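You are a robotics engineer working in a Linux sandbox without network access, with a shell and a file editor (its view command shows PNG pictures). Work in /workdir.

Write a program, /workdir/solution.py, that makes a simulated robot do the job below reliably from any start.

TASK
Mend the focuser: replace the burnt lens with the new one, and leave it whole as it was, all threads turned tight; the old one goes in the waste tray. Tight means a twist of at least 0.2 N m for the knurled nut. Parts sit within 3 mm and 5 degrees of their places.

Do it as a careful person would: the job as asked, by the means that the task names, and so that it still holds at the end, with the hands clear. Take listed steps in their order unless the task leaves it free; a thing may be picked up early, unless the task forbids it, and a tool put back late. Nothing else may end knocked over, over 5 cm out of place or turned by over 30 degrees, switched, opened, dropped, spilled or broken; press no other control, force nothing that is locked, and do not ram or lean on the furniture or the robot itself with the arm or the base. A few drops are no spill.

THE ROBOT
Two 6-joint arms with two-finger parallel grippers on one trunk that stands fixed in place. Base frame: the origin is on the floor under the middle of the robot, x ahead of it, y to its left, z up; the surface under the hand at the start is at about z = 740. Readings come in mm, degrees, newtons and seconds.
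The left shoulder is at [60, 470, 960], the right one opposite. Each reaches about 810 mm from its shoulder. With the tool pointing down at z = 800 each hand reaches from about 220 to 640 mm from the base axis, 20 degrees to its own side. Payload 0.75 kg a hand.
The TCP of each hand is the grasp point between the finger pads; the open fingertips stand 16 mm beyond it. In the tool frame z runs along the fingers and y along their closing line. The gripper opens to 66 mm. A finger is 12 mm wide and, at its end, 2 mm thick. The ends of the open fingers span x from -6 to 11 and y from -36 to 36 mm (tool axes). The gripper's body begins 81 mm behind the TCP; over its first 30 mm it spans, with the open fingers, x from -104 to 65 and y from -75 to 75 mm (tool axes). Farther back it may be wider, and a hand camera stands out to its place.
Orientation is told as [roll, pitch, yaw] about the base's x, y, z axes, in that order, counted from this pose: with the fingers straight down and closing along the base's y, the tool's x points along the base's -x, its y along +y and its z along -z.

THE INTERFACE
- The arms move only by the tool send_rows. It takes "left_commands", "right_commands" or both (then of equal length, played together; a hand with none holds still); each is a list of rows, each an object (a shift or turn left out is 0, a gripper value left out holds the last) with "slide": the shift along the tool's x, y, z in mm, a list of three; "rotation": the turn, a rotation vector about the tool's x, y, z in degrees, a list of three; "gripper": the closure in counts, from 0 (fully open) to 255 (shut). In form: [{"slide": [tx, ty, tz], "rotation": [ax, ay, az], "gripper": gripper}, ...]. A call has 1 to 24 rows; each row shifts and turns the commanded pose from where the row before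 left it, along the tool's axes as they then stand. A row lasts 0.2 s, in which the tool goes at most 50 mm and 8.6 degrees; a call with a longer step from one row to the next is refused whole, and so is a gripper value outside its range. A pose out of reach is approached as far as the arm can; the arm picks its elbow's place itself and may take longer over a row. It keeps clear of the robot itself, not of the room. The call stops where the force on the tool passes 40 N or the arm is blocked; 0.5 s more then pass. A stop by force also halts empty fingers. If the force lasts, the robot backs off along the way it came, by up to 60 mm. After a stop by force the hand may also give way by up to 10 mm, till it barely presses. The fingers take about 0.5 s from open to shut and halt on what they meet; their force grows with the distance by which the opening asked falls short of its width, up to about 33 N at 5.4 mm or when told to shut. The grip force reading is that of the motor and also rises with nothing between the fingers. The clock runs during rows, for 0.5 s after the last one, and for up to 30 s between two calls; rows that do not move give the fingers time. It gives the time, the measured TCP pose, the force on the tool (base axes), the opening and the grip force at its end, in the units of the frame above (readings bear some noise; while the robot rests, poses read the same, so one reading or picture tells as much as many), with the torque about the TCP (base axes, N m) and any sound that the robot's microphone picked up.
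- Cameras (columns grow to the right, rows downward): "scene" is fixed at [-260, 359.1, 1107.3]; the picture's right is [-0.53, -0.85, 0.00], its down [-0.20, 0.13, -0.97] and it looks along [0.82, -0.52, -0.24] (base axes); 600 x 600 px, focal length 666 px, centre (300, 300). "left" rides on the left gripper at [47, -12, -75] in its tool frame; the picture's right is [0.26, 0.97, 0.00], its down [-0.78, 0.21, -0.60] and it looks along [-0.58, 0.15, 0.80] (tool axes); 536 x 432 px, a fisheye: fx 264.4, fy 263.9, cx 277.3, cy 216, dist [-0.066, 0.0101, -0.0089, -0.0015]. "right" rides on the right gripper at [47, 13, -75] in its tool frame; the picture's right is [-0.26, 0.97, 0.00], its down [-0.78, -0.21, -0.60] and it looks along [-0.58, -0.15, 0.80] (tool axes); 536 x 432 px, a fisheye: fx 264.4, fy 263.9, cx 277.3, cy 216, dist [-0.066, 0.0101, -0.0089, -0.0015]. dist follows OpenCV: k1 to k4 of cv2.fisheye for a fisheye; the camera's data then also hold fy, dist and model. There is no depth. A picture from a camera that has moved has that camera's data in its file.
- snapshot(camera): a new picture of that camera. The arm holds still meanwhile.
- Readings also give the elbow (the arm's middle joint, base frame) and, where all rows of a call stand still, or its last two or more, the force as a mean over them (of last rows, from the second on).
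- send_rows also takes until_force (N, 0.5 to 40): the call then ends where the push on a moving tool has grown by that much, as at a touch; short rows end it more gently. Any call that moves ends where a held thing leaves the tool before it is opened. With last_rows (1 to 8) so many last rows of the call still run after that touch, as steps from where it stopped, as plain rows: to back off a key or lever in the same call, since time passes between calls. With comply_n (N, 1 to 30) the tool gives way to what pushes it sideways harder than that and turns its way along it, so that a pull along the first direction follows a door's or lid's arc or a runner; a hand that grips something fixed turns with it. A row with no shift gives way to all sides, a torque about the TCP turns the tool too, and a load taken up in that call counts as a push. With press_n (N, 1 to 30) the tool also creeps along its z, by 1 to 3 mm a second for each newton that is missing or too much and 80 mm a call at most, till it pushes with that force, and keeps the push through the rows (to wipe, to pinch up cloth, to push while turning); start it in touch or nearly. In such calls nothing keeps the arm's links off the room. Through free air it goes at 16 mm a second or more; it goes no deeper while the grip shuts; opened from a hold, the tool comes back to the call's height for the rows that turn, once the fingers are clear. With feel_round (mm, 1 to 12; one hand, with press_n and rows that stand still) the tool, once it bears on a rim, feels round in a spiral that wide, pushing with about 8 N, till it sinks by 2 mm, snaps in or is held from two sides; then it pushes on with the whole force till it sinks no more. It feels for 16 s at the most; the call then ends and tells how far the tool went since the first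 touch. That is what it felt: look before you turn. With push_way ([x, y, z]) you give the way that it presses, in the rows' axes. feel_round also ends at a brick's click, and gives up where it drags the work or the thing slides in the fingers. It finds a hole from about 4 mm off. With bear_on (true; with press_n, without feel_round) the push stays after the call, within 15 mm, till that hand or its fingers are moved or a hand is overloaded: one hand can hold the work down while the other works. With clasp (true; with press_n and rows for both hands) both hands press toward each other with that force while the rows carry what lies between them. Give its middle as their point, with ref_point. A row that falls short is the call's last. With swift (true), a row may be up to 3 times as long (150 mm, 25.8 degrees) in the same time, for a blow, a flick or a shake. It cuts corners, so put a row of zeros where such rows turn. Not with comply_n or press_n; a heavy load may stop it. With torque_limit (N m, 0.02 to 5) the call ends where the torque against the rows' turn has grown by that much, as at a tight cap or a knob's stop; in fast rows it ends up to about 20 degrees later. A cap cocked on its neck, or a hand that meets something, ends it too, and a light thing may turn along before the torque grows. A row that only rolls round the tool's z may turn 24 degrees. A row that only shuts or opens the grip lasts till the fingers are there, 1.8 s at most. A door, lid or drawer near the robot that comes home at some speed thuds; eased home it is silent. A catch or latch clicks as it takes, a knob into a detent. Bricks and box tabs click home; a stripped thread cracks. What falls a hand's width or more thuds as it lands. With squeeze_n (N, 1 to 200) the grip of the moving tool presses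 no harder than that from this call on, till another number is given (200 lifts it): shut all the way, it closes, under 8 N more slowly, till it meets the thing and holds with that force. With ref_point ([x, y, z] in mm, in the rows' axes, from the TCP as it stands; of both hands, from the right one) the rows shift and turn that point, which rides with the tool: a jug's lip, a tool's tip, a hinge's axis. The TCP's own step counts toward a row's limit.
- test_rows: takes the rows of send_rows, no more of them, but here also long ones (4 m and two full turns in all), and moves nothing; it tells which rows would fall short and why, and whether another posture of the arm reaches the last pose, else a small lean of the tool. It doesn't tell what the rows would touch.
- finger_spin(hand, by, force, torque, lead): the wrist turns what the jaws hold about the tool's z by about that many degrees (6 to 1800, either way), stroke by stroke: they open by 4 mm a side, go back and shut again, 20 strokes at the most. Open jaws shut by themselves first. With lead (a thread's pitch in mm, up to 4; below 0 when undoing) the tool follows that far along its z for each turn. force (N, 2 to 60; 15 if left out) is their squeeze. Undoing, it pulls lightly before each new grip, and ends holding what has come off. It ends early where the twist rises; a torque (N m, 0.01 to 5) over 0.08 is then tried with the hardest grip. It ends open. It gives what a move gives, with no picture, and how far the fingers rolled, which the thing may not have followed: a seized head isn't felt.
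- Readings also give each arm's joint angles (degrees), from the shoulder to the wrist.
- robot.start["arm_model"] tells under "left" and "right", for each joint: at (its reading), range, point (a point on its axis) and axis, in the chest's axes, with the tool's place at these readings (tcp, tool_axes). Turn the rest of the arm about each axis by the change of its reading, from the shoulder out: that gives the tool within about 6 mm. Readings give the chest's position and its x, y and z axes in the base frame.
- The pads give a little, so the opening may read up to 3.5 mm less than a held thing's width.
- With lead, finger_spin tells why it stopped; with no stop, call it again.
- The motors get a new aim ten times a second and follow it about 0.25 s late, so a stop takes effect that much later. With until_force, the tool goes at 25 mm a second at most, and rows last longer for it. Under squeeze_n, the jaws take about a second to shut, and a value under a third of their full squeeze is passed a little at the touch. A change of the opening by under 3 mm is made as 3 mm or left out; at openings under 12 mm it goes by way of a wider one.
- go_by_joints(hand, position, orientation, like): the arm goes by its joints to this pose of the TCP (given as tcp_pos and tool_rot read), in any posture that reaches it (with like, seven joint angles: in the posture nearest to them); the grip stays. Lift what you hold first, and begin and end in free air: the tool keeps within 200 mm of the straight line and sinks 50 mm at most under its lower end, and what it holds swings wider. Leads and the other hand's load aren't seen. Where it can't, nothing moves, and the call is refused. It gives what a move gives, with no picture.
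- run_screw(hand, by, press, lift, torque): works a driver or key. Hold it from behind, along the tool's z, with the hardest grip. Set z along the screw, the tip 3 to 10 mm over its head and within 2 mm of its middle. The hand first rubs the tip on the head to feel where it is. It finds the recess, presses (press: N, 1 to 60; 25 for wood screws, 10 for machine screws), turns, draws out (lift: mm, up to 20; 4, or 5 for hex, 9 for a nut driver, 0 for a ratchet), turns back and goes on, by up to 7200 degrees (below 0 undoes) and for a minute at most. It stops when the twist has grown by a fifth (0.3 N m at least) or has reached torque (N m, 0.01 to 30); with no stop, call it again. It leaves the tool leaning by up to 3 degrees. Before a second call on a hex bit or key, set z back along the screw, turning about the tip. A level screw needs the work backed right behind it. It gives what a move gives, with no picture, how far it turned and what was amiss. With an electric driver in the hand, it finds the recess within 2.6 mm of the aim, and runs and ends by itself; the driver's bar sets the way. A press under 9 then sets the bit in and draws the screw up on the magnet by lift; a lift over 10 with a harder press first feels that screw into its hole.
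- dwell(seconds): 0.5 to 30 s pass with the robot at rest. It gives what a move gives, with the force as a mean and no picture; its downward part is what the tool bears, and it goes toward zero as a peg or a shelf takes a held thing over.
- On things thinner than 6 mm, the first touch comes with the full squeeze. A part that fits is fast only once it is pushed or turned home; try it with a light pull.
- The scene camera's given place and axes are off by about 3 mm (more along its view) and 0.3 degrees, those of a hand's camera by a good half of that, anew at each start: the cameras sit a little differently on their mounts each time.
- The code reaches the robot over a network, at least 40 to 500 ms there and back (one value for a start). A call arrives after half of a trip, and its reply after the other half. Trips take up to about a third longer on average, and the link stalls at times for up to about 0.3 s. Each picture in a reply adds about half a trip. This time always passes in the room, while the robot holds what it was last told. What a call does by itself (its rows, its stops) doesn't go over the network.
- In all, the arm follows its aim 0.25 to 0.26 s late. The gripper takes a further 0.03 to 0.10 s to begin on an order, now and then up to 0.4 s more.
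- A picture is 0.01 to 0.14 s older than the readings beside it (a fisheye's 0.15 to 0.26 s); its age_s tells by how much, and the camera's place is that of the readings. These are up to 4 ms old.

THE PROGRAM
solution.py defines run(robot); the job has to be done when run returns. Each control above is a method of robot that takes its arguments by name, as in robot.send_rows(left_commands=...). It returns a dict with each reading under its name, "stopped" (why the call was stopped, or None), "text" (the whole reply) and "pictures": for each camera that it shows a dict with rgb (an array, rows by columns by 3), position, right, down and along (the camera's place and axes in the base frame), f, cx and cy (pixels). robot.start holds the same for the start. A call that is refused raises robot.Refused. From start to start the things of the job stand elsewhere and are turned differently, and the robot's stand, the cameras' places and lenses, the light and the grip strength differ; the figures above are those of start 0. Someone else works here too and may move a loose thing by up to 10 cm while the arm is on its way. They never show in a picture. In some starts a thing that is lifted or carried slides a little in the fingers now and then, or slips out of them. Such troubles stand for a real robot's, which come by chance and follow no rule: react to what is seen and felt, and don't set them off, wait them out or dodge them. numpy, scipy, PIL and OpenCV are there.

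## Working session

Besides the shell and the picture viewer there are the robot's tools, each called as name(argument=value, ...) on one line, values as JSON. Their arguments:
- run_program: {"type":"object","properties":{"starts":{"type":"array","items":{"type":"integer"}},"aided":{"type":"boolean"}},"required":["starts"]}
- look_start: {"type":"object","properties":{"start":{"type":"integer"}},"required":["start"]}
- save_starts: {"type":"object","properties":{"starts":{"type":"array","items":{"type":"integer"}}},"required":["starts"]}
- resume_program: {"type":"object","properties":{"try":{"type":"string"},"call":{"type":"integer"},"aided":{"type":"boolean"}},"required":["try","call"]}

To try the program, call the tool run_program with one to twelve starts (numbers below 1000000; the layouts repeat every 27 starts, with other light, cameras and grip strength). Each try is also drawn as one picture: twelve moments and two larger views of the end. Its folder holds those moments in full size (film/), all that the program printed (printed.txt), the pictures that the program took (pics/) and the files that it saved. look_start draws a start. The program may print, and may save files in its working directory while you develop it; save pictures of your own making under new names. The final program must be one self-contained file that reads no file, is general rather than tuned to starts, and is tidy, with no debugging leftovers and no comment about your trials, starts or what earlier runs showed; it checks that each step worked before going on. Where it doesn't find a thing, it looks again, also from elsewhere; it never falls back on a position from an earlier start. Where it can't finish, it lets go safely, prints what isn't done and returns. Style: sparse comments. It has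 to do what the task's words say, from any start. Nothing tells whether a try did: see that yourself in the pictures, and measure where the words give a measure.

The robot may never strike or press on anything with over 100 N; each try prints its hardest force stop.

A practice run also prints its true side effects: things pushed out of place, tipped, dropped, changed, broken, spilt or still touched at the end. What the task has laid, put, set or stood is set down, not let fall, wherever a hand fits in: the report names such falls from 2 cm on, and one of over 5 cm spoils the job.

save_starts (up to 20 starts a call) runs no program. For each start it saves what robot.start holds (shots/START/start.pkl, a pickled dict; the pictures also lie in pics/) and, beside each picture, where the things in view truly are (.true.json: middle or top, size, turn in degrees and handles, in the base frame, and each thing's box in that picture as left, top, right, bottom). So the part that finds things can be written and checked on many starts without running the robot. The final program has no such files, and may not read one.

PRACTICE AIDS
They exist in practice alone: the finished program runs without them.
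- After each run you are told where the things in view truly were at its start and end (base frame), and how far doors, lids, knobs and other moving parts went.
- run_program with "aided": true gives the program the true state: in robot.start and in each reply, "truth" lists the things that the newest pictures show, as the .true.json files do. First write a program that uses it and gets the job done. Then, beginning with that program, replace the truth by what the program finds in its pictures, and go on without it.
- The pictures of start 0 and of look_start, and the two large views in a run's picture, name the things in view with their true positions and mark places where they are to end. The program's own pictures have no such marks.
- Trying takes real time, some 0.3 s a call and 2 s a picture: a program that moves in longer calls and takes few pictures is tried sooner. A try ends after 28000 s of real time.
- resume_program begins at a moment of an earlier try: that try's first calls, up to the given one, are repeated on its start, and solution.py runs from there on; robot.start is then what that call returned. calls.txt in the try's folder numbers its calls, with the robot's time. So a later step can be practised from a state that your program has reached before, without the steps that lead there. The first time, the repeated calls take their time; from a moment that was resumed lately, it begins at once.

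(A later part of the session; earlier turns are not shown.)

```bash
cd /workdir; cat dev/job.py
```

```text
from seek import *
from collections import namedtuple
from itertools import chain
from scipy.optimize import least_squares

Grasp=namedtuple('Grasp','T opening width')
LEANS=(0,15,-15,28,-28,38)
TRUNK=220
def pinch(p,yaw=0,lean=0,tip=0,pad=3):
    """The tool with its fingertips at p, leaning about its closing line and tipped across it."""
    return pose(p,rz(yaw)@DOWN@expm([np.radians(tip),0,0])@expm([0,-np.radians(lean),0]))@pose([-pad,0,-TIP])
def by_flats(leans=(0,)):
    return [Grasp(pinch([3*np.tan(np.radians(lean))*c,0,3+abs(lean)/20],90-90*c,lean),66,47.5) for lean in leans for c in (1,-1)]
def by_ring(leans=(15,25,35)):
    return [Grasp(pinch([0,0,12.3],side+turn,lean,pad=6.5),52,38.5) for lean in leans for turn in (0,20,-20,40,-40) for side in (90,-90)]
def by_tab(leans=(0,20,-20,38,-38)):
    return [Grasp(pinch([x,0,3+abs(lean)/20],yaw,lean),46,32.5) for lean in leans for x in (-47,47) for yaw in (0,180)]
def by_knurl(leans=(0,),yaws=(0,60,-60,120,-120)):
    return [Grasp(pinch([0,0,5],yaw,lean,pad=0),44,23.3) for lean in leans for yaw in yaws]
def round_knurl():
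    ways=product(((0,3),(24,4),(41,4),(48,4),(70,4),(90,4),(138,0),(160,1),(180,1.5)),(1,-1),range(0,360,15))
    return [Grasp(pinch([0,0,9.5],yaw,lean*sign)@pose([0,0,deep]),40,23.3) for (lean,deep),sign,yaw in ways]
def any_grasp(name,W):
    """The grasps from above on a part, whichever way it lies."""
    if 'nut' in name: grasps=by_knurl((0,15,30),range(0,360,15)) if upright(W) else round_knurl()
    else:
        grasps=by_flats(LEANS+(42,-42))+by_tab()
        grasps+=[g._replace(T=g.T@pose(R=expm([tip,0,0])),opening=56) for g in by_flats(LEANS) for tip in (0,.15,-.15)]
        grasps+=[g._replace(T=pose([0,0,15])@FLIP@g.T) for g in grasps]+(by_ring() if name!='white' else [])
    level_enough=.2 if 'nut' in name else .6
    return [g for g in grasps if (W@g.T)[2,2]<-.68 and abs((W@g.T)[2,1])<level_enough]
def grip_angle(held): return np.degrees(np.arctan2(-held[0,2],-held[2,2]))
def landing(name,held,spot):
    """Tool poses that set a part down on a spot, as far right way up as its lie in the fingers allows."""
    turn=grip_angle(held); sign=np.sign(turn); size=abs(turn); pivot=pose([3,0,11]); poses=[]
    if size>145: steps=[(size-180,180)]
    elif 'nut' in name: steps=[(min(size,42),size-min(size,42))]
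    else:
        # A plate is stood on one end, and swivels in the fingers as it is laid flat.
        lean=35+(size-35)/3; steps=np.linspace((lean,size-lean),(30,0),8)
    for lean,tip in steps:
        G=pose(R=spot[:3,:3]@DOWN@ry(-sign*lean)); W=G@pivot@pose(R=ry(sign*(lean+tip)-turn))@inv(pivot)@held
        shift=sign*59*(1-np.cos(np.radians(tip)))*(len(steps)>1)
        poses.append(pose(app(spot,[shift,0,0])-np.r_[middle(W)[:2],lowest(name,W)])@G)
    return poses
def upright(W): return tilt(W)<5 and W[2,3]<TOP+8
def on_table(W): return pose([W[0,3],W[1,3],TOP],rz(yaw_of(W)))
def facing(W,like): return W@pose(R=rz(180*round(wrap(yaw_of(like)-yaw_of(W))/180)))
def patch(hx,hy,step=12): return ring(np.array(list(product(np.linspace(-hx,hx,int(2*hx/step)+2),np.linspace(-hy,hy,int(2*hy/step)+2)))),0)
def cell(P): return tuple(np.clip(np.round((P[:,:2]-CELLS[0,0])/CELL),0,np.array(CELLS.shape[:2])-1).astype(int).T)
def base_block(W): return block(on_table(W),85,60,0,13)
def leeway(stand,lens): return clearance(app(on_table(lens),RIM),[base_block(stand)])
def tipped_up(W,way,rise):
    """The stand's pose when it is tipped on its feet toward a direction, till the far ones have risen by so much."""
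    lever=(app(W,FEET)-W[:3,3])@way; pivot=pose(W[:3,3]+way*lever.max())
    return pivot@pose(R=expm(np.cross([0,0,1],way)*rise/np.ptp(lever)))@inv(pivot)@W
FEET=ring(box(72.1,47.1),0)
RIM=plate_model('lens')[0].P
TOUR=dict(left=((300,60,-35),(400,200,-15),(300,380,0)),right=((540,-360,0),(350,-360,0),(300,-100,30),(470,-120,20)))

class Bench:
    """What is known of the things on the table, and the looking that keeps it true."""
    def __init__(s,robot):
        s.robot=robot; s.right,s.left=Hand(robot,'right'),Hand(robot,'left')
        s.stack=['blue','green','burnt','red','white']; s.nuts={-1:0,1:0}; s.loose={}; s.views=[]
        s.tight=set(); s.lost=None; s.kept=[]; s.stand=s.tray=s.home=None; s.free=np.zeros(CELLS.shape[:2],bool)
    def stand_solids(s): return stand_model(s.stack,s.nuts)
    def comes_next(s,name): return 0<SEAT.get(name,0)-SEAT[s.stack[-1]]<23
    def things(s,*skip):
        out=[(part_model(name),W) for name,W in s.loose.items() if name not in skip]
        if 'stand' not in skip: out.append((s.stand_solids(),s.stand))
        if 'tray' not in skip and s.tray is not None: out.append((tray_model(),s.tray))
        return out
    def blocks(s,*skip):
        out=[b for name,W in s.loose.items() if name not in skip for b in part_blocks(name,W)]
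        if 'stand' not in skip: out+=stack_blocks(s.stand,s.stack[-1],s.nuts)+[base_block(s.stand)]
        return out+tray_blocks(s.tray)+[block(pose([0,0,TOP]),2000,2000,0,-8)]
    def fits(s,h,G,width,skip=(),room=8,spare=4,rise=70):
        """The joint angles for a grasp that the hand can reach from above without touching anything."""
        if np.hypot(*app(G,[0,0,-200])[:2])<TRUNK: return None
        if h.posture(raised(G,rise),spare) is not None and clearance(app(G,hull_points(h.side,width)),s.blocks(*skip))>room:
            return h.posture(G,spare)
    def choose(s,h,W,grasps,skip=(),**kw):
        found=[(tilt(g.T@pose(R=DOWN))*8+abs(q[5])+(g.width<40)*200,i) for i,g in enumerate(grasps) for q in [s.fits(h,W@g.T,g.opening,skip,**kw)] if q is not None]
        return grasps[min(found)[1]] if found else None
    def within(s,h,T,most=592):
        """Draws a pose toward the shoulder until the arm reaches it."""
        d=app(T,[0,0,-200])-h.shoulder; r=np.hypot(*d[:2])
        drawn=[pose(np.r_[d[:2]/r*(np.clip(r,215+less,np.sqrt((most-less)**2-d[2]**2))-r),0])@T@pose(R=rz(turn)) for less in (0,10,25,50) for turn in (0,8,-8)]
        return next((D for D in drawn if h.posture(D) is not None),drawn[0])
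    def ahead(s,h,W): return heading(W[:3,3]-h.shoulder)
    def reach(s,h,P): return np.linalg.norm((P-h.shoulder)[...,:2],axis=-1)
    def travel(s,h,T,high=TOP+165):
        other=s.left if h is s.right else s.right
        if gap(T,other.pose)<330: s.park(other)
        here=h.pose
        if h.holds and abs(grip_angle(h.held))>43: high+=45
        if gap(T,here)>25 or angle(T[:3,:3]@here[:3,:3].T)>25:
            if here[2,3]<high-5: h.move(s.within(h,raised(here,high-here[2,3])),still=0)
            if T[2,3]<high-5: h.move(s.within(h,raised(T,high-T[2,3])),step=40,still=0)
        h.move(T,step=25 if T[2,3]<high else 40,still=2)
    def park(s,h):
        T=tool_at([310,np.sign(h.shoulder[1])*400,TOP+300],0)
        if gap(T,h.pose)>40:
            h.move(s.within(h,raised(h.pose,max(0,TOP+200-h.pose[2,3]))),still=0); h.move(T,step=45)
    def overlook(s,h,W,height=230,turn=0,back=0,aside=0):
        """A picture from above a place."""
        ahead=s.ahead(h,W); p=W[:3,3]-back*rz(ahead)[:,0]; p[2]=TOP+height
        s.travel(h,s.within(h,tool_at(p,ahead+turn)@pose([-20,aside*np.sign(h.shoulder[1]),0])))
        return h.look_past()
    def tour(s,h):
        for x,y,yaw in TOUR[h.side]:
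            s.travel(h,s.within(h,tool_at([x,y,TOP+310],yaw)))
            yield h.look_past()
    def check_mount(s,h,v):
        M,share=fit_mount(v,h.side,h.width,h.mount)
        if share>.3: h.mount=M
        v.T=h.pose@h.mount; v.blind=[(fingers(h.width),inv(h.mount))]
    def seek(s,views,solids,places,sig,hidden=(),sure=1.6,name='',**kw):
        """The best pose of a thing in any of the views, with a score of up to 2."""
        best=0,None
        for v in views:
            v.T=v.hand.true(v.raw)@v.hand.mount; sight=Sight(v,hidden)
            for like,W in sight.search(solids,places,**kw):
                if like<.45: break
                for span in (8,0): W,score=locate(v,solids,W,sig,span,hidden=hidden,name=name)
                like,share=sight.likeness(solids,W); score=(score+like[0])*min(1,share[0]/kw.get('least',.55))
                if score>best[0]: best=score,W
            if best[0]>sure: break
        note('seek',name,round(best[0],2),best[1] is not None and (best[1][:3,3],round(yaw_of(best[1])),round(tilt(best[1]))))  #dbg
        return best

    def survey(s):
        left=list(s.tour(s.left)); s.views=list(s.tour(s.right))
        s.find_stand(s.views[::-1]+left); s.calibrate(); s.home=on_table(s.stand)
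        s.find_tray(left+s.views)
        s.find_part(s.right,'lens',s.views)
        s.loose['lens']=facing(s.loose['lens'],s.stand)
        s.chart(s.views)
        s.mark(s.stand,110,85); s.mark(s.loose['lens'],75,40); s.mark(s.tray,105,70)
    def chart(s,views):
        for v in views:
            v.T=v.hand.true(v.raw)@v.hand.mount
            s.free|=Sight(v).bare(np.dstack([CELLS,np.full(CELLS.shape[:2],TOP)]))[1]
    def mark(s,W,hx,hy): s.free[cell(app(W,patch(hx,hy,3)))]=True
    def looks(s,h,W=None):
        """Pictures from over a place and round it, then of the whole table."""
        if W is not None:
            for turn,back in ((0,0),(-70,70),(70,70),(0,-90)):
                s.views.append(s.overlook(h,W,250,turn,back)); yield s.views[-1]
        yield from s.tour(h)
    def find_stand(s,views=()):
        for source in (views,s.looks(s.right,s.stand)):
            score,W=s.seek(source,s.stand_solids(),area(240,720,-500,300,8),[15,15,15,.1,.1,.15],core=30,count=2,name='stand')
            if score>1.15: s.stand=W if s.stand is None else facing(W,s.stand); return
        raise Trouble('the stand cannot be found')
    def find_tray(s,views=()):
        for source in (views,s.looks(s.left,s.tray)):
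            score,W=s.seek(source,tray_model(),area(260,740,-250,480,10),[20,20,10,.06,.06,.2],s.things('tray','burnt'),core=15,count=2,name='tray')
            if score>1.2: s.tray=on_table(W); return
        raise Trouble('the waste tray cannot be found')
    def spy(s,name,views):
        """Searches the views for a loose part. Tells whether it was found."""
        nut='nut' in name; last=s.loose.get(name); places=area(220,760,-560,420,4 if nut else 5)
        if last is not None and not upright(last): return False
        if last is not None: places=places[np.linalg.norm(places-last[:2,3],axis=1)<260]
        score,W=s.seek(views,part_model(name),places,[10,10,3,.03,.03,1e-4 if nut else .15],s.things(name),1.55,core=12,turns=[0] if nut else range(0,180,15),name=name)
        if score<1.25: W=s.trace_lens() if name=='lens' else None
        if W is not None: s.loose[name]=level(W if last is None else facing(W,last))
        return W is not None
    def find_part(s,h,name,views=()):
        if not (views and s.spy(name,views) or s.spy(name,s.looks(h,s.loose.get(name,s.stand)))): s.hunt(h,name)
    def strays(s,name,views):
        """Places where the views agree on a part's colour and it could rest, the nearest to its last place first."""
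        last=s.loose.get(name,s.stand)[:3,3]; P=CELLS[s.free]; P=P[np.linalg.norm(P-last[:2],axis=1)<300]
        P=np.vstack([ring(P,TOP+z) for z in range(7,135,5)]); Q=np.abs(app(inv(on_table(s.stand)),P))
        P=P[(Q[:,2]<42)|(Q[:,0]<100)&(Q[:,1]<70)]; P=P[:len(P)//100*100]
        votes=np.array([stray(v,name,s.things(name),P) for v in views]); P=P[(votes.sum(0)>1)&(votes.min(0)>=0)]
        size=65 if name in ('red','white') else 20; found=[]
        while len(P)>2 and len(found)<12:
            some=P[::len(P)//600+1]; mid=some[(np.linalg.norm(some[:,None]-some,axis=2)<size*.6).sum(1).argmax()]
            for _ in range(3): near=np.linalg.norm(P-mid,axis=1)<size; mid=P[near].mean(0)
            found.append((np.linalg.norm(mid-last)+900/near.sum(),mid)); P=P[~near]
        return [mid for _,mid in sorted(found,key=lambda f:f[0])[:3]]
    def rate(s,name,W,v,views):
        """Fits a part freely in one view, and scores that pose by all of them and by how it would rest."""
        solids,others=part_model(name),s.things(name); step,play,spin=(90,20,1e-4) if 'nut' in name else (180,8,.2)
        for span in (10,0): W,_=locate(v,solids,W,[8,8,8,.25,.25,spin],span,others,name='hunt')
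        beside=clearance(on_table(W)[None,:3,3],s.blocks(name)[:-1]); floors=[0]*bool(beside>-8)+[13]*bool(beside<10)
        over=min((lowest(name,W)-TOP-floor for floor in floors),key=abs); lies=abs(wrap(tilt(W),step))<play and abs(over)<9
        if lies:
            floor=lowest(name,W)-over; W=level(W,step); ray=W[:3,3]-v.T[:3,3]; W=pose(ray*(floor-lowest(name,W))/ray[2])@W
            W,_=locate(v,solids,W,[3,3,1,.01,.01,spin/4],0,others,name='hunt')
        scores=sorted(locate(view,solids,W,[1.5,1.5,1,.02,.02,spin/10],0,others,name='hunt')[1] for view in views)
        apart=clearance(middle(W)[None],stack_blocks(s.stand,s.stack[-1],())[2:])
        taken=any(np.linalg.norm(middle(W)-middle(P))<(22 if 'nut' in name else 11) for other,P in s.loose.items() if other!=name)
        unlikely=taken or apart<-2 or not lies and (over<-9 or over>9 and apart>35)
        return (np.mean(scores[len(views)//4:])+scores[-1])/2+.06*lies-.4*unlikely-.3*taken,W
    def guesses(s,name,views):
        """Fits of a part on the posts and wherever its colour shows, with their scores."""
        sights=[Sight(v) for v in views]; solids=part_model(name)
        looks_like=lambda stack:sum(sight.likeness(stand_model(stack,{}),s.stand)[0][0] for sight in sights)
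        note('on posts?',name,round(looks_like(s.stack),2),s.comes_next(name) and round(looks_like(s.stack+[name]),2))  #dbg
        if s.comes_next(name) and looks_like(s.stack+[name])>looks_like(s.stack):
            for z,v in product(np.arange(SEAT[name],POST,12),views): yield s.rate(name,s.stand@pose([0,0,z]),v,views)
        for mid in s.strays(name,views):
            ways=sorted(postures(name,mid),key=lambda W:-sum(sight.likeness(solids,W)[0][0] for sight in sights))
            for W,v in product(ways[:24],views): yield s.rate(name,W,v,views)
    def hunt(s,h,name):
        """Finds a part that may lie any way up, and on anything."""
        views=[]
        for v in s.looks(h,s.loose.get(name,s.stand)):
            views=views[-2:]+[v]
            found=sorted(s.guesses(name,views),key=lambda f:-f[0])[:5] if len(views)>2 else []
            note('hunt',name,' | '.join('%.2f %d,%d,%d t%d'%(f,*middle(W),tilt(W)) for f,W in found))  #dbg
            if not found or found[0][0]<.4: continue
            W=found[0][1]; high=clearance(middle(W)[None],stack_blocks(on_table(s.stand)))<130
            close=s.overlook(h,W,max(W[2,3]-TOP+70,165 if high else 95),back=20)
            ways=product((W@side for _,W in found for side in (np.eye(4),other_side(name))),views+[close])
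            fits=[s.rate(name,W,v,views+[close]) for W,v in ways]
            score,W=max(fits,key=lambda f:f[0])
            note('hunted',name,round(score,2),middle(W),round(tilt(W)),round(yaw_of(W)),truth_of(name))  #dbg
< truncated lines 223-536 >
... that take the base off the lens, with their costs. A foot that crosses the lens would drag it."""
        F=on_table(s.stand); L=on_table(s.loose['lens'])
        for d in (F[:3,:3]@rz(turn)[:,0] for turn in range(0,360,10)):
            far=next(far for far in range(10,400,5) if leeway(pose(d*far)@F,L)>24)
            rubs=sum(clearance(app(F,FEET)+d*u,part_blocks('lens',L))<12 for u in range(0,far,5))
            yield far+resting*rubs*(5+10*abs(d@F[:3,0])),d*far
    def plan_off(s,resting):
        """Where the slide off the lens begins, the slide, the stand's pose at its start, and the grip for it."""
        F=on_table(s.stand); h=s.right
        berth=h.shoulder+(s.home[:3,3]-h.shoulder)*min(1,465/s.reach(h,s.home[:3,3]))
        def cost(way):
            move,(length,shift)=way; astray=gap(pose([*move,0]+shift)@F,pose(berth))
            return length+(.15+resting)*np.hypot(*move)+.4*astray+3*max(0,astray-120)
        for move,(_,shift) in sorted(product(product(range(-120,121,30),repeat=2),s.ways_off(resting)),key=cost):
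            start=pose([*move,0])@F; d=unit(shift)
            if not all(s.way_is_clear(W,'lens') for W in (start,pose(shift)@start)[not any(move):]): continue
            tipped=tipped_up(start,d,24*resting); found=s.holds_for(h,start,pose(shift+20*d)@tipped)
            if found: return start,shift,tipped,found[1]
        raise Trouble('there is no room to draw the stand off the new lens')
    def pinned(s): return clearance(app(on_table(s.stand),FEET),part_blocks('lens',on_table(s.loose['lens'])))<8
    def draw_off(s):
        """Slides the stand off the lens: tipped up if it rests on it, else after a wedged lens has had time to ease."""
        h=s.right; resting=tilt(s.stand)>3.8; start,shift,tipped,g=s.plan_off(resting); F=on_table(s.stand)
        pinned=s.pinned()
        note('draw off',(start-F)[:2,3],shift,shift@F[:3,:3],'resting',resting,'pinned',pinned)  #dbg
        s.hold_stand(h,g); held=inv(h.pose)@s.stand; h.haul(start@inv(F)@h.pose)
        if resting:
            h.haul(pose(unit(shift)*8)@tipped@inv(held),step=3,lift=10)
            note('tipped',h.force,h.width,rel())  #dbg
            h.haul(pose(shift)@tipped@inv(held),lift=10)
            note('hauled',h.force,h.width,rel())  #dbg
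            h.move(on_table(h.pose@held)@inv(held),step=4,free=False)
        else:
            h.relax()
            note('moved',h.force,h.width,rel())  #dbg
            if pinned: h.bide(60)
            h.haul(pose(shift)@h.pose)
        note('hauled',h.force,h.width,rel())  #dbg
        s.release_stand(h,on_table(h.pose@held))
    def pry(s,seconds):
        """Leans the stand toward the wedged lens, so that its weight levers the lens loose."""
        h=s.right; F=on_table(s.stand); way=F[:3,1]*np.sign((inv(F)@s.loose['lens'])[1,3]); tipped=tipped_up(F,way,16)
        found=s.holds_for(h,tipped,pose(way*seconds/10)@tipped)
        if not found: return
        s.hold_stand(h,found[1]); held=inv(h.pose)@s.stand
        for t in range(0,seconds,30):
            h.haul(pose(way*t/10)@tipped@inv(held),step=3,near=2); h.bide(30)
        h.give_way(); s.release_stand(h,on_table(h.pose@held))
    def review(s):
        """Finds the stand, which may lean, and the lens beside it, both in one picture."""
        h=s.right
        for turn,back in ((0,10),(-80,30),(80,30),(0,70)):
            v=s.overlook(h,s.loose['lens'],190,turn,back); s.views=[v]
            W,score=locate(v,s.stand_solids(),s.stand,[30,30,15,.1,.1,.15],40,top=2,name='stand')
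            if score>.6:
                s.stand=W
                if s.spy('lens',[v]): s.chart([v]); return
        s.find_stand(); s.calibrate(); s.find_part(h,'lens',s.views)
    def free_lens(s):
        """Frees the new lens where it lies under the stand's base, for as long as it keeps giving way."""
        room=lambda:leeway(s.stand,s.loose['lens']); track=[]
        if room()>-2 and tilt(s.stand)<2: return
        for turn in range(24):
            s.mark(s.loose['lens'],75,40); track.append(inv(on_table(s.stand))@s.loose['lens'])
            if turn>4 and gap(track[-1],track[-5])<7: break
            if turn%2 and s.pinned(): s.pry(150)
            else: s.draw_off()
            s.review()
            print(turn,I((inv(on_table(s.stand))@s.loose['lens'])[:2,3]),round(room()),round(tilt(s.stand),1),rel(),LAST['d']['clock'],flush=True)  #dbg
            if room()>4:
                s.calibrate(); s.find_part(s.right,'lens',s.views[::-1])
                if room()>0 and tilt(s.stand)<2: return
        raise Hopeless('the new lens is wedged in the base of the stand and does not come free')
    def prepare(s):
        s.free_lens(); s.draw_stand_near()
        relay=next(filter(s.tray_plan,s.spots('burnt')),None)
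        if relay is not None: s.kept=[('burnt',relay)]
        if s.choose(s.right,s.loose['lens'],by_flats(),('lens',)) is None: s.bring('lens')

    def nut_pose(s,x,rise): return s.stand@pose([46*x,0,100+rise])
    def over_nut(s,h,x,roll):
        yaw=s.ahead(h,s.nut_pose(x,0))-roll
        return pinch([46*x,0,145],yaw-yaw_of(s.stand),pad=0)
    def take_nut(s,h,x):
        """Sees how high the nut stands and shuts the fingers on it, with the wrist's axis through it."""
        v=h.look()
        if not s.see_stand(v): raise Trouble('the stand is lost from sight')
        N,score=locate(v,nut_model(hole=s.nuts[x]>2),s.nut_pose(x,s.nuts[x]),[.4,.4,1.5,1e-4,1e-4,1e-4],name='nut')
        s.nuts[x]=float(np.clip((inv(s.stand)@N)[2,3]-100,0,9))
        G=pinch(app(N,[0,0,max(5,8.5-s.nuts[x])]),tool_yaw(h.pose),pad=0); h.settle(G,.45,1.5,.7)
        e=h.error(G)[0]  #dbg
        h.grip(0)
        note('  take',e,h.width,'rise',round(s.nuts[x],1),round(score,2),[t[0][2] for t in truth('nut')],quiet=True)  #dbg
        return abs(h.width-23.2)<2.5
    def regrip(s,h,x,roll):
        for _ in range(3):
            h.grip(34); h.roll(roll,last=[{},{}],torque_limit=.15)
            if s.take_nut(h,x): return
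        raise Trouble('a nut could not be gripped')
    def reach_nut(s,h,x,roll):
        h.grip(36); s.visit_stand(h,s.over_nut(h,x,roll))
        h.move(pinch(app(s.nut_pose(x,s.nuts[x]),[0,0,12]),tool_yaw(h.pose),pad=0),step=10)
    def room_for(s,name,wanted=None):
        W=s.spot(name,wanted) if wanted else None
        if W is None: W=s.spot(name)
        if W is None and s.kept: s.kept=[]; W=s.spot(name)
        if W is None: raise Trouble('there is no room on the table for the '+title(name))
        return W
    def undo_nut(s,x):
        if x not in s.nuts: return
        h=s.right; name='nut %d'%x; spot=s.room_for(name); s.reach_nut(h,x,160); turned=s.nuts[x]*288
        for _ in range(16):
            s.regrip(h,x,160); seen=s.nuts[x]; start=h.roll_angle()
            h.roll(-160); turned+=start-h.roll_angle(); s.nuts[x]=min(7.6,seen+1.1)
            if turned<2400 or seen<5.5: continue
            P=h.pose; h.held=inv(P)@s.nut_pose(x,7.5); h.move(raised(P,14),step=4,free=False)
            note('nut lift',h.pose[:3,3]-P[:3,3],h.force,h.width)  #dbg
            if h.pose[2,3]-P[2,3]>7 and h.width>20:
                del s.nuts[x]; h.holds=name; h.move(raised(P,35))
                return s.lay(h,spot)
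            h.grip(34); h.move(P,step=4)
        raise Trouble('a nut does not come off')
    def slip_on(s,h,seat,depth):
        """Brings the held part's holes over the posts and lowers it till the posts are depth deep in them."""
        solids=part_model(h.holds); seat=seat.copy(); seat[2,3]=POST
        s.travel(h,raised(s.stand@seat@inv(h.held),25))
        s.in_hand(h,h.look()); h.move(raised(s.stand@seat@inv(h.held),8),step=6,still=2)
        for dx,dy in [(0,0)]*3+[(1.2*np.cos(a),1.2*np.sin(a)) for a in np.arange(9)*2.4]:
            v=h.look(); s.in_hand(h,v)
            s.see_stand(v,0,(1,1,.5,.002,.002,.008),[(solids,h.pose@h.held)])
            G=pose([dx,dy,0])@s.stand@seat@inv(h.held); h.settle(raised(G,4),.4,2,.5)
            e=h.error(G)  #dbg
            h.lower(raised(G,-depth-2),2.5,2.,.3); sunk=h.error(G)[0][2]
            note('slip on',h.holds,*e,'sunk',round(sunk,1),h.error(G)[0][:2],h.force,h.held[:3,3])  #dbg
            if sunk>depth-2.5: return
            h.move(raised(G,7),step=4,still=2)
        raise Trouble('the %s does not go onto the posts'%title(h.holds))
    def do_nut(s,x):
        h=s.right; name='nut %d'%x
        if x in s.tight: return
        if x in s.nuts: s.reach_nut(h,x,-160)
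        else:
            h.grip(36); over=s.over_nut(h,x,-160); s.visit_stand(h,over)
            s.fetch(name,by_knurl())
            s.slip_on(h,pose([46*x,0,0],rz(yaw_of(over@h.held))),6)
            s.nuts[x]=7.5; h.holds=None; h.roll(160); s.nuts[x]=7.
        needed=.325
        for _ in range(18):
            s.regrip(h,x,-160); seen=s.nuts[x]; start=h.roll_angle()
            d=h.roll(160,rate=23.5 if seen>2 else 14,torque_limit=.2); turned=h.roll_angle()-start
            s.nuts[x]=max(0,seen-turned/288); note('  turned',round(turned),h.torque,quiet=not d['stopped'])  #dbg
            if s.nuts[x]<1.5 and (d['stopped'] or seen<.3):
                if s.tighten(h)>needed: break
                needed=max(needed-.015,.28)
        else: raise Trouble('a nut does not turn tight')
        h.grip(36); h.move(raised(h.pose,40)); s.nuts[x]=0; s.tight.add(x)
    def tighten(s,h):
        """Turns on in small steps. Gives the highest twist read, of which about 0.06 N m is the wrist's own friction."""
        twist=[0]
        while len(twist)<16 and h.roll_angle()<165 and np.mean(twist[-2:])<.34:
            h.send([dict(rotation=[0,0,3]),{},{}]); twist.append(h.torque[2])
        note('tighten',np.array(twist),round(h.roll_angle()))  #dbg
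        return np.convolve(twist,[.5,.5]).max()

    def plate_grasp(s,kind):
        g=s.choose(s.right,s.stand@pose([0,0,SEAT[kind]]),by_flats(),('stand',),spare=0)
        if g is None: raise Trouble('the stand is out of reach')
        return g.T
    def take_off(s,kind,wanted=None):
        if kind not in s.stack: return
        h=s.right; spot=s.room_for(kind,wanted); seat=pose([0,0,SEAT[kind]]); g=s.plate_grasp(kind)
        for _ in range(3):
            h.grip(66); s.visit_stand(h,pose([0,0,135])@g)
            h.move(raised(s.stand@seat@g,8),step=12,still=2); s.see_stand(h.look())
            G=s.stand@seat@g; h.settle(G,.5,1.5,.6)
            if abs(h.grip(0)-47.5)<3: break
        else: raise Trouble('the %s could not be gripped'%title(kind))
        P=h.pose; h.holds,h.held=kind,inv(P)@s.stand@seat; s.stack.remove(kind)
        for z in np.arange(14,POST-SEAT[kind]+22,14):
            h.move(raised(P,z),step=5,still=0)
            note('  lift',h.pose[:3,3]-P[:3,3],h.force,quiet=True)  #dbg
        if h.pose[2,3]-P[2,3]<POST-SEAT[kind]+3: raise Trouble('the %s sticks on the posts'%title(kind))
        s.lay(h,spot)
    def put_on(s,kind):
        if kind in s.stack: return
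        h=s.right; seat=pose([0,0,SEAT[kind]]); g=s.plate_grasp(kind)
        h.grip(66); s.visit_stand(h,pose([0,0,150])@g); s.visit_stand(h,pose([0,0,120])@g)
        s.fetch(kind,by_flats(),[Grasp(g,66,47.5)])
        seat=seat@pose(R=rz(180*round(yaw_of(g@h.held)/180)))
        s.slip_on(h,seat,9); G=s.stand@seat@inv(h.held)
        for sway in (3,4,5,6,7,8,4,6,8,10):
            G[:2,3]=h.pose[:2,3]; h.lower(raised(G,-8),3,2.5,.15)
            note('seated',kind,sway,*h.error(G),h.force)  #dbg
            if h.error(G)[0][2]>-3.5: break
            h.rock(sway)
        else: raise Trouble('the %s does not slide down to its seat'%title(kind))
        h.relax(); h.grip(62); s.stack.append(kind); h.move(pose([0,0,135-SEAT[kind]])@G,step=12)

    def mend(s):
        if not s.free.any(): s.survey()
        if 'burnt' in s.stack:
            if len(s.nuts)==2: s.prepare()
            for x in (-1,1): s.undo_nut(x)
            s.take_off('white'); s.take_off('red'); s.take_off('burnt',s.tray_plan)
        for kind in ('lens','red','white'): s.put_on(kind)
        for x in (-1,1): s.do_nut(x)
        s.discard()
        s.slide_stand(s.home,15)
        s.park(s.right); s.park(s.left)
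    def let_go(s):
        """After a setback: sets down what is still held and lifts the hands clear."""
        for h in (s.right,s.left):
            if h.holds and h.width<8:
                s.lost=h,h.holds; s.loose[h.holds]=on_table(h.pose@h.held); h.holds=None
            if not h.holds: h.grip(max(h.width+12,36))
            if h.pose[2,3]<TOP+160: h.move(s.within(h,raised(h.pose,TOP+165-h.pose[2,3])),step=10)
            if h.holds: s.lay(h,None)
    def reclaim(s,h,name):
        """Finds a part that has slipped, and lays it on the table unless it fell where it belongs."""
        h.grip(66); W=s.loose[name]
        if name=='burnt' and gap(W,s.tray)<150 and s.in_tray(h): del s.loose[name]; return
        s.hunt(h,name)
        if name in SEAT and gap(s.loose[name],s.stand)<4 and tilt(s.loose[name])<5 and -7<s.loose[name][2,3]-TOP-SEAT[name]<4:
            if abs(wrap(yaw_of(s.loose[name])-yaw_of(s.stand),180))<5: s.stack.append(name); del s.loose[name]; return
        for _ in range(6):
            W=s.loose[name]
            if upright(W) or name=='burnt' and (len(s.tight)==2 or slope(W)<5 and W[2,3]<TOP+21): return
            s.bring(name)
        raise Trouble('the %s could not be laid right way up'%title(name))
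    def recover(s):
        s.let_go()
        if s.lost: s.reclaim(*s.lost); s.lost=None
    def undone(s):
        steps={'the burnt lens is not taken out':'burnt' in s.stack,'the burnt lens is not in the waste tray':'burnt' in s.stack or 'burnt' in s.loose or 'burnt' in (s.right.holds,s.left.holds)}
        steps.update({'the %s is not on the posts'%title(kind):kind not in s.stack for kind in ('lens','red','white')})
        steps['the nuts are not both tight']=len(s.tight)<2 and ('burnt' not in s.stack or s.nuts!={-1:0,1:0})
        steps['the stand is not back in its place']=s.home is not None and gap(s.stand,s.home)>30
        return [step for step,left in steps.items() if left]
    def give_up(s):
        """Leaves things as safely and tidily as it can."""
        steps=[s.let_go]
        if s.home is not None and len(s.nuts)==2: steps.append(lambda:s.slide_stand(s.home,15))
        for step in steps+[s.let_go,lambda:s.park(s.right),lambda:s.park(s.left)]:
            try: step()
            except (Trouble,s.robot.Refused) as error: print('While tidying up:',error)

def run(robot):
    job=Job(robot); patience=16; trouble=None
    while patience>0:
        try:
            if trouble: job.recover()
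            job.mend(); print('The focuser is mended.')
            return
        except (Trouble,robot.Refused) as error:
            trouble=error; patience-={Dropped:1,Hopeless:patience}.get(type(error),2); print('Setback:',error)
            note('TROUBLE',error)  #dbg
    job.give_up(); print('Not done:','; '.join(job.undone() or [str(trouble)]))
```

```bash
cd /workdir; sed -n 223,380p dev/job.py
```

```text
            if score>.55:
                s.loose[name]=W
                if 'nut' in name and slope(W)>30: s.see_rolled(close,name)
                return
        raise Trouble('the %s cannot be found'%title(name))
    def trace_lens(s):
        """Finds the new lens by as much of its dark outline as shows round the stand's base."""
        g=np.arange(-250,251,2.); F=on_table(s.stand); P=app(F,np.stack(np.meshgrid(g,g,[9.]),-1)[:,:,0]); others=s.things('lens')
        views=[v for v in s.views if gap(v.T,F)<220]
        if not views: return None
        I=np.array([Sight(v,others).at(P) for v in views]); seen=I[...,3]>.9
        dark,golden=(I[...,0]<105)&(np.abs(I[...,1])<30),(I[...,2]>60)&(I[...,1]<.8*I[...,2])
        votes=(np.where(dark|golden,1.,-1.)*seen).sum(0)/np.maximum(seen.sum(0),1); found=[]
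        near=(np.abs(g)<190)&(np.abs(g)[:,None]<165)
        for turn in range(0,180,3):
            body=cv2.fillPoly(np.zeros((79,79),np.uint8),[np.round((OUT@rz(turn)[:2,:2].T/2+39)*16).astype(np.int32)],1,shift=4)
            margin=cv2.dilate(body,np.ones((15,15)))-cv2.dilate(body,np.ones((7,7)))
            score=(cv2.filter2D(votes,-1,body*1.)-2*cv2.filter2D(np.maximum(votes,0),-1,margin*1.))*near
            i,j=np.unravel_index(score.argmax(),score.shape); found.append((score[i,j],F@pose([g[j],g[i],0],rz(turn))))
        score,W=max(found,key=lambda f:f[0])
        edges=max(locate(v,plate_model('lens'),W,[6,6,4,.1,.1,.1],8,others,name='trace')[1] for v in views)
        note('trace',round(score),round(edges,2),(inv(F)@W)[:2,3],round(wrap(yaw_of(W)-yaw_of(F),180)),'tilt',round(tilt(s.stand),1),rel())  #dbg
        return W if score>110 and edges>.5 else None
    def calibrate(s):
        """Views of the stand from several sides tell how the right hand truly lies against its readings."""
        h=s.right; S=s.stand_solids(); seen=[]; h.grip(66)
        def model(x):
            pivot=pose([0,0,TIP]); M=pivot@pose(R=expm([x[3],x[4],0]))@inv(pivot)@h.mount
            return [pose(raw[:3,3]+[0,0,x[5]],expm(x[:3])@raw[:3,:3])@M@T for raw,T in seen],M,pose(x[6:9],expm([x[9],x[10],0])@rz(x[11]))
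        def residual(x,firm):
            Ws,M,W=model(x); D=[pose([0,0,-60])@inv(W)@V@pose([0,0,60]) for V in Ws]
            return np.concatenate([np.r_[d[:3,3]/.7,logm(d[:3,:3])/.003] for d in D]+[x[3:5]/.005,x[:3]/.05,x[5:6]/3,firm*np.r_[x[8]-TOP,x[9:11]*300]])
        for attempt in range(3):
            seen.clear()
            for turn,back,z in ((0,20,260),(-115,40,185),(0,60,175),(115,40,185)):
                v=s.overlook(h,s.stand,z+15*attempt,turn*(1-.1*attempt),back); s.views.append(v)
                if not turn: s.check_mount(h,v)
                W,score=locate(v,S,s.stand,[30,30,30,.2,.2,.2],40,top=2,name='stand')
                if score<.7: W,score=locate(v,S,W,[30,30,30,.2,.2,.2],16,name='stand')
                if score>.55: seen.append((h.raw,inv(v.T)@W)); s.stand=W
            if len(seen)<3: s.find_stand(); continue
            for firm in (0,10):
                r=least_squares(residual,np.r_[np.zeros(6),s.stand[:3,3],0,0,yaw_of(s.stand)],x_scale=[.01]*5+[1]*4+[.01,.01,1],args=(firm,)); x=r.x
                if np.hypot(*x[9:11])>.025: break
            note('calibrated',np.degrees(x[:5]),x[5:9],np.degrees(x[9:11]),round(x[11],1),round(r.cost,1))  #dbg
            if r.cost<60 and angle(expm(x[:3]))<10:
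                h.dR,h.dp=expm(x[:3]),np.array([0,0,x[5]]); _,h.mount,s.stand=model(x); h.aligned=True
                return
        raise Trouble('the views of the stand do not agree')
    def align(s,h):
        """Corrects the left hand's readings by a view of the stand."""
        S=s.stand_solids(); h.grip(66)
        for lean,height in ((20,200),(30,230),(10,260)):
            T=s.within(h,pinch(app(s.stand,[0,0,height]),s.ahead(h,s.stand),lean)@pose([40,0,0]),580); s.travel(h,T)
            v=h.look(); s.check_mount(h,v); seen=s.stand
            for span in (40,10): seen,score=locate(v,S,seen,[30,30,20,.06,.06,.06],span,top=3,name='align')
            if score>.55 and angle(seen[:3,:3].T@s.stand[:3,:3])<12:
                P=s.stand@inv(seen)@h.pose; h.dR=P[:3,:3]@h.raw[:3,:3].T; h.dp=P[:3,3]-h.raw[:3,3]; h.aligned=True
                note('aligned',round(score,2),h.dp,np.degrees(logm(h.dR)))  #dbg
                return
        raise Trouble('the left hand does not see the stand')
    def see_stand(s,v,span=12,sig=(4,4,.7,.004,.004,.05),hidden=()):
        W,score=locate(v,s.stand_solids(),s.stand if tilt(s.stand)>1.5 else level(s.stand),sig,span,hidden=hidden,name='stand')
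        if score>.35: s.stand=W
        return score>.35
    def visit_stand(s,h,T):
        """Goes to a pose over the stand, given in the stand's axes, and finds the stand anew from there."""
        for _ in range(3):
            s.travel(h,s.within(h,s.stand@T)); v=h.look()
            if s.see_stand(v,20,(10,10,1.5,.006,.006,.1)): return
            s.find_stand(); s.stand=on_table(s.stand)
        raise Trouble('the stand is lost from sight')
    def see_rolled(s,v,name):
        like,W=on_its_side(v,s.loose[name],s.things(name))
        note('  rolled',round(like,2),middle(W),round(heading(W[:3,2])),truth_of(name))  #dbg
        if like>.8: s.loose[name]=W
        return like>.8
    def see_part(s,h,name,span):
        W=s.loose[name]; v=h.look(); turn=1e-4 if 'nut' in name else span/100; solids=part_model(name)
        if 'nut' in name and slope(W)>80: return s.see_rolled(v,name)
        over='nut' in name and tilt(W)>175
        if over: W=W@other_side(name)
        others,hidden=((),s.things(name)) if upright(W) else (s.things(name),()); rise,tip=(2.5,.01) if slope(W)<5 else (span,.08)
        W,score=locate(v,solids,settled(W),[span,span,rise,tip,tip,turn],span,others,2,hidden,name=name)
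        like=Sight(v,hidden).likeness(solids,W)[0][0] if hidden else 1
        note('    like',round(like,2))  #dbg
        seen=like>.5 and score>(.45 if hidden else .38)
        collar=shows_collar(v,W) if 'nut' in name else None
        if seen: s.loose[name]=settled(W)@other_side(name) if (over if collar is None else collar) else settled(W)
        return seen
    def confirm(s,h,name,span):
        """Finds a part anew. Tells whether it lies about as was thought."""
        W=s.loose[name]
        if s.see_part(h,name,span): return gap(W,s.loose[name])<20 and angle(W[:3,:3].T@s.loose[name][:3,:3])<15
        s.find_part(h,name)
        return False
    def see_tray(s,h):
        for _ in range(2):
            v=s.overlook(h,s.tray,220,aside=110*bool(h.holds)); W=s.tray
            for span in (40,10): W,score=locate(v,tray_model(),on_table(W),[span,span,4,.02,.02,.1],span,top=2,hidden=s.things('tray','burnt'),name='tray')
            if score>.55: s.tray=on_table(W); return v
            s.find_tray([v])
        return v
    def in_hand(s,h,v):
        W,score=locate(v,part_model(h.holds),h.pose@h.held,[4,2,3,.03,.1,.03] if 'nut' not in h.holds else [3,1,2,.02,.05,1e-4],12,top=2,name='held')
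        if score>.4: h.held=inv(h.pose)@W
    def spots(s,name):
        """Free places on the table for a part within easy reach of the right hand, the nearest to the stand first."""
        h=s.right; nut='nut' in name; blocks=s.blocks(name)[:-1]+[block(W,60,30,10,16) for other,W in s.kept if other!=name]; body=patch(22,35) if nut else patch(64,44)
        low=cv2.distanceTransform(s.free.astype(np.uint8),cv2.DIST_L2,3)*CELL
        high=cv2.distanceTransform((s.free|(CELLS[...,0]<270)&(np.abs(CELLS[...,1])<400)).astype(np.uint8),cv2.DIST_L2,3)*CELL
        P=ring(area(255,600,-480,120,15),TOP); r=s.reach(h,P); P,r=P[(r>260)&(r<562)],r[(r>260)&(r<562)]
        for p in P[np.argsort(np.linalg.norm(P-s.stand[:3,3],axis=1)+.6*np.maximum(0,r-480))]:
            for turn in (0,) if nut else (0,30,-30,60,-60,90):
                W=pose(p,rz(s.ahead(h,pose(p))+turn)); G=W@by_flats()[0].T; B=app(W,body)
                if low[cell(B)].min()>4 and clearance(B,blocks)>6 and high[cell(app(G,hull_points('right',66)))].min()>12 and s.fits(h,G,66,(name,),7.9,8) is not None and clearance(app(G,hull_points('right',66)),stack_blocks(s.stand))>20: yield W
    def spot(s,name,wanted=lambda W:True):
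        """A place for a part that a fresh look shows to be bare."""
        for _ in range(6):
            W=next(filter(wanted,s.spots(name)),None)
            if W is None: return None
            P=app(W,patch(26,26,4) if 'nut' in name else patch(62,36,4))
            seen,bare=Sight(s.overlook(s.right,W,190),s.things()).bare(P[:,None]); taken=(seen&~bare).ravel()
            note('spot',name,W[:2,3],round(yaw_of(W)),'seen',round(seen.mean(),2),'taken',round(taken.mean(),2))  #dbg
            if taken.mean()<.04: return W
            s.free[cell(P[taken])]=False

class Job(Bench):
    def lie_of(s,h,name):
        """A part's pose. A nut has no front, so its axes are turned to suit the hand."""
        W=s.loose[name]
        if 'nut' in name:
            z=W[:3,2]; y=np.cross([0,0,1],z) if slope(W)>5 else rz(s.ahead(h,W))[:,1]
            s.loose[name]=pose(W[:3,3],ortho(np.array([np.cross(unit(y),z),unit(y),z]).T))
        return s.loose[name]
    def pick(s,h,name,grasps):
        """Takes up a loose part. Tells whether one of the grasps fitted."""
        nut='nut' in name
        for _ in range(6):
            W=s.lie_of(h,name); g=s.choose(h,W,grasps,(name,),room=2,spare=0)
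            if g is None: return False
            h.grip(g.opening); s.travel(h,raised(W@g.T,65))
            if not s.confirm(h,name,30) or h.posture(s.loose[name]@g.T) is None: continue
            h.move(raised(s.loose[name]@g.T,22),step=12,still=2)
            if not s.confirm(h,name,10) or h.posture(s.loose[name]@g.T) is None: continue
            G=s.loose[name]@g.T; h.move(raised(G,9),step=6); h.settle(raised(G,8),.7 if nut else 1.2,3,1)
            shallow=35<g.width<40
            if h.lower(raised(G,-6*shallow),2 if shallow else 3) and shallow: h.relax()
            if nut: h.settle(pose(np.r_[G[:2,3],h.pose[2,3]],G[:3,:3]),1.2,4,1.5,2)
            if h.error(G)[0][2]>-5 and abs(h.grip(0)-g.width)<3.5:
                note('picked',name,h.error(G)[0],h.width)  #dbg
                h.holds,h.held=name,inv(h.pose)@s.loose.pop(name)
                h.move(raised(h.pose,30),step=8,still=2); s.in_hand(h,h.look())
                return True
            note('missed',name,h.error(G)[0],h.width)  #dbg
            h.grip(g.opening); h.move(raised(h.pose,40))
        raise Trouble('the %s could not be picked up'%title(name))
    def put(s,h,W):
```

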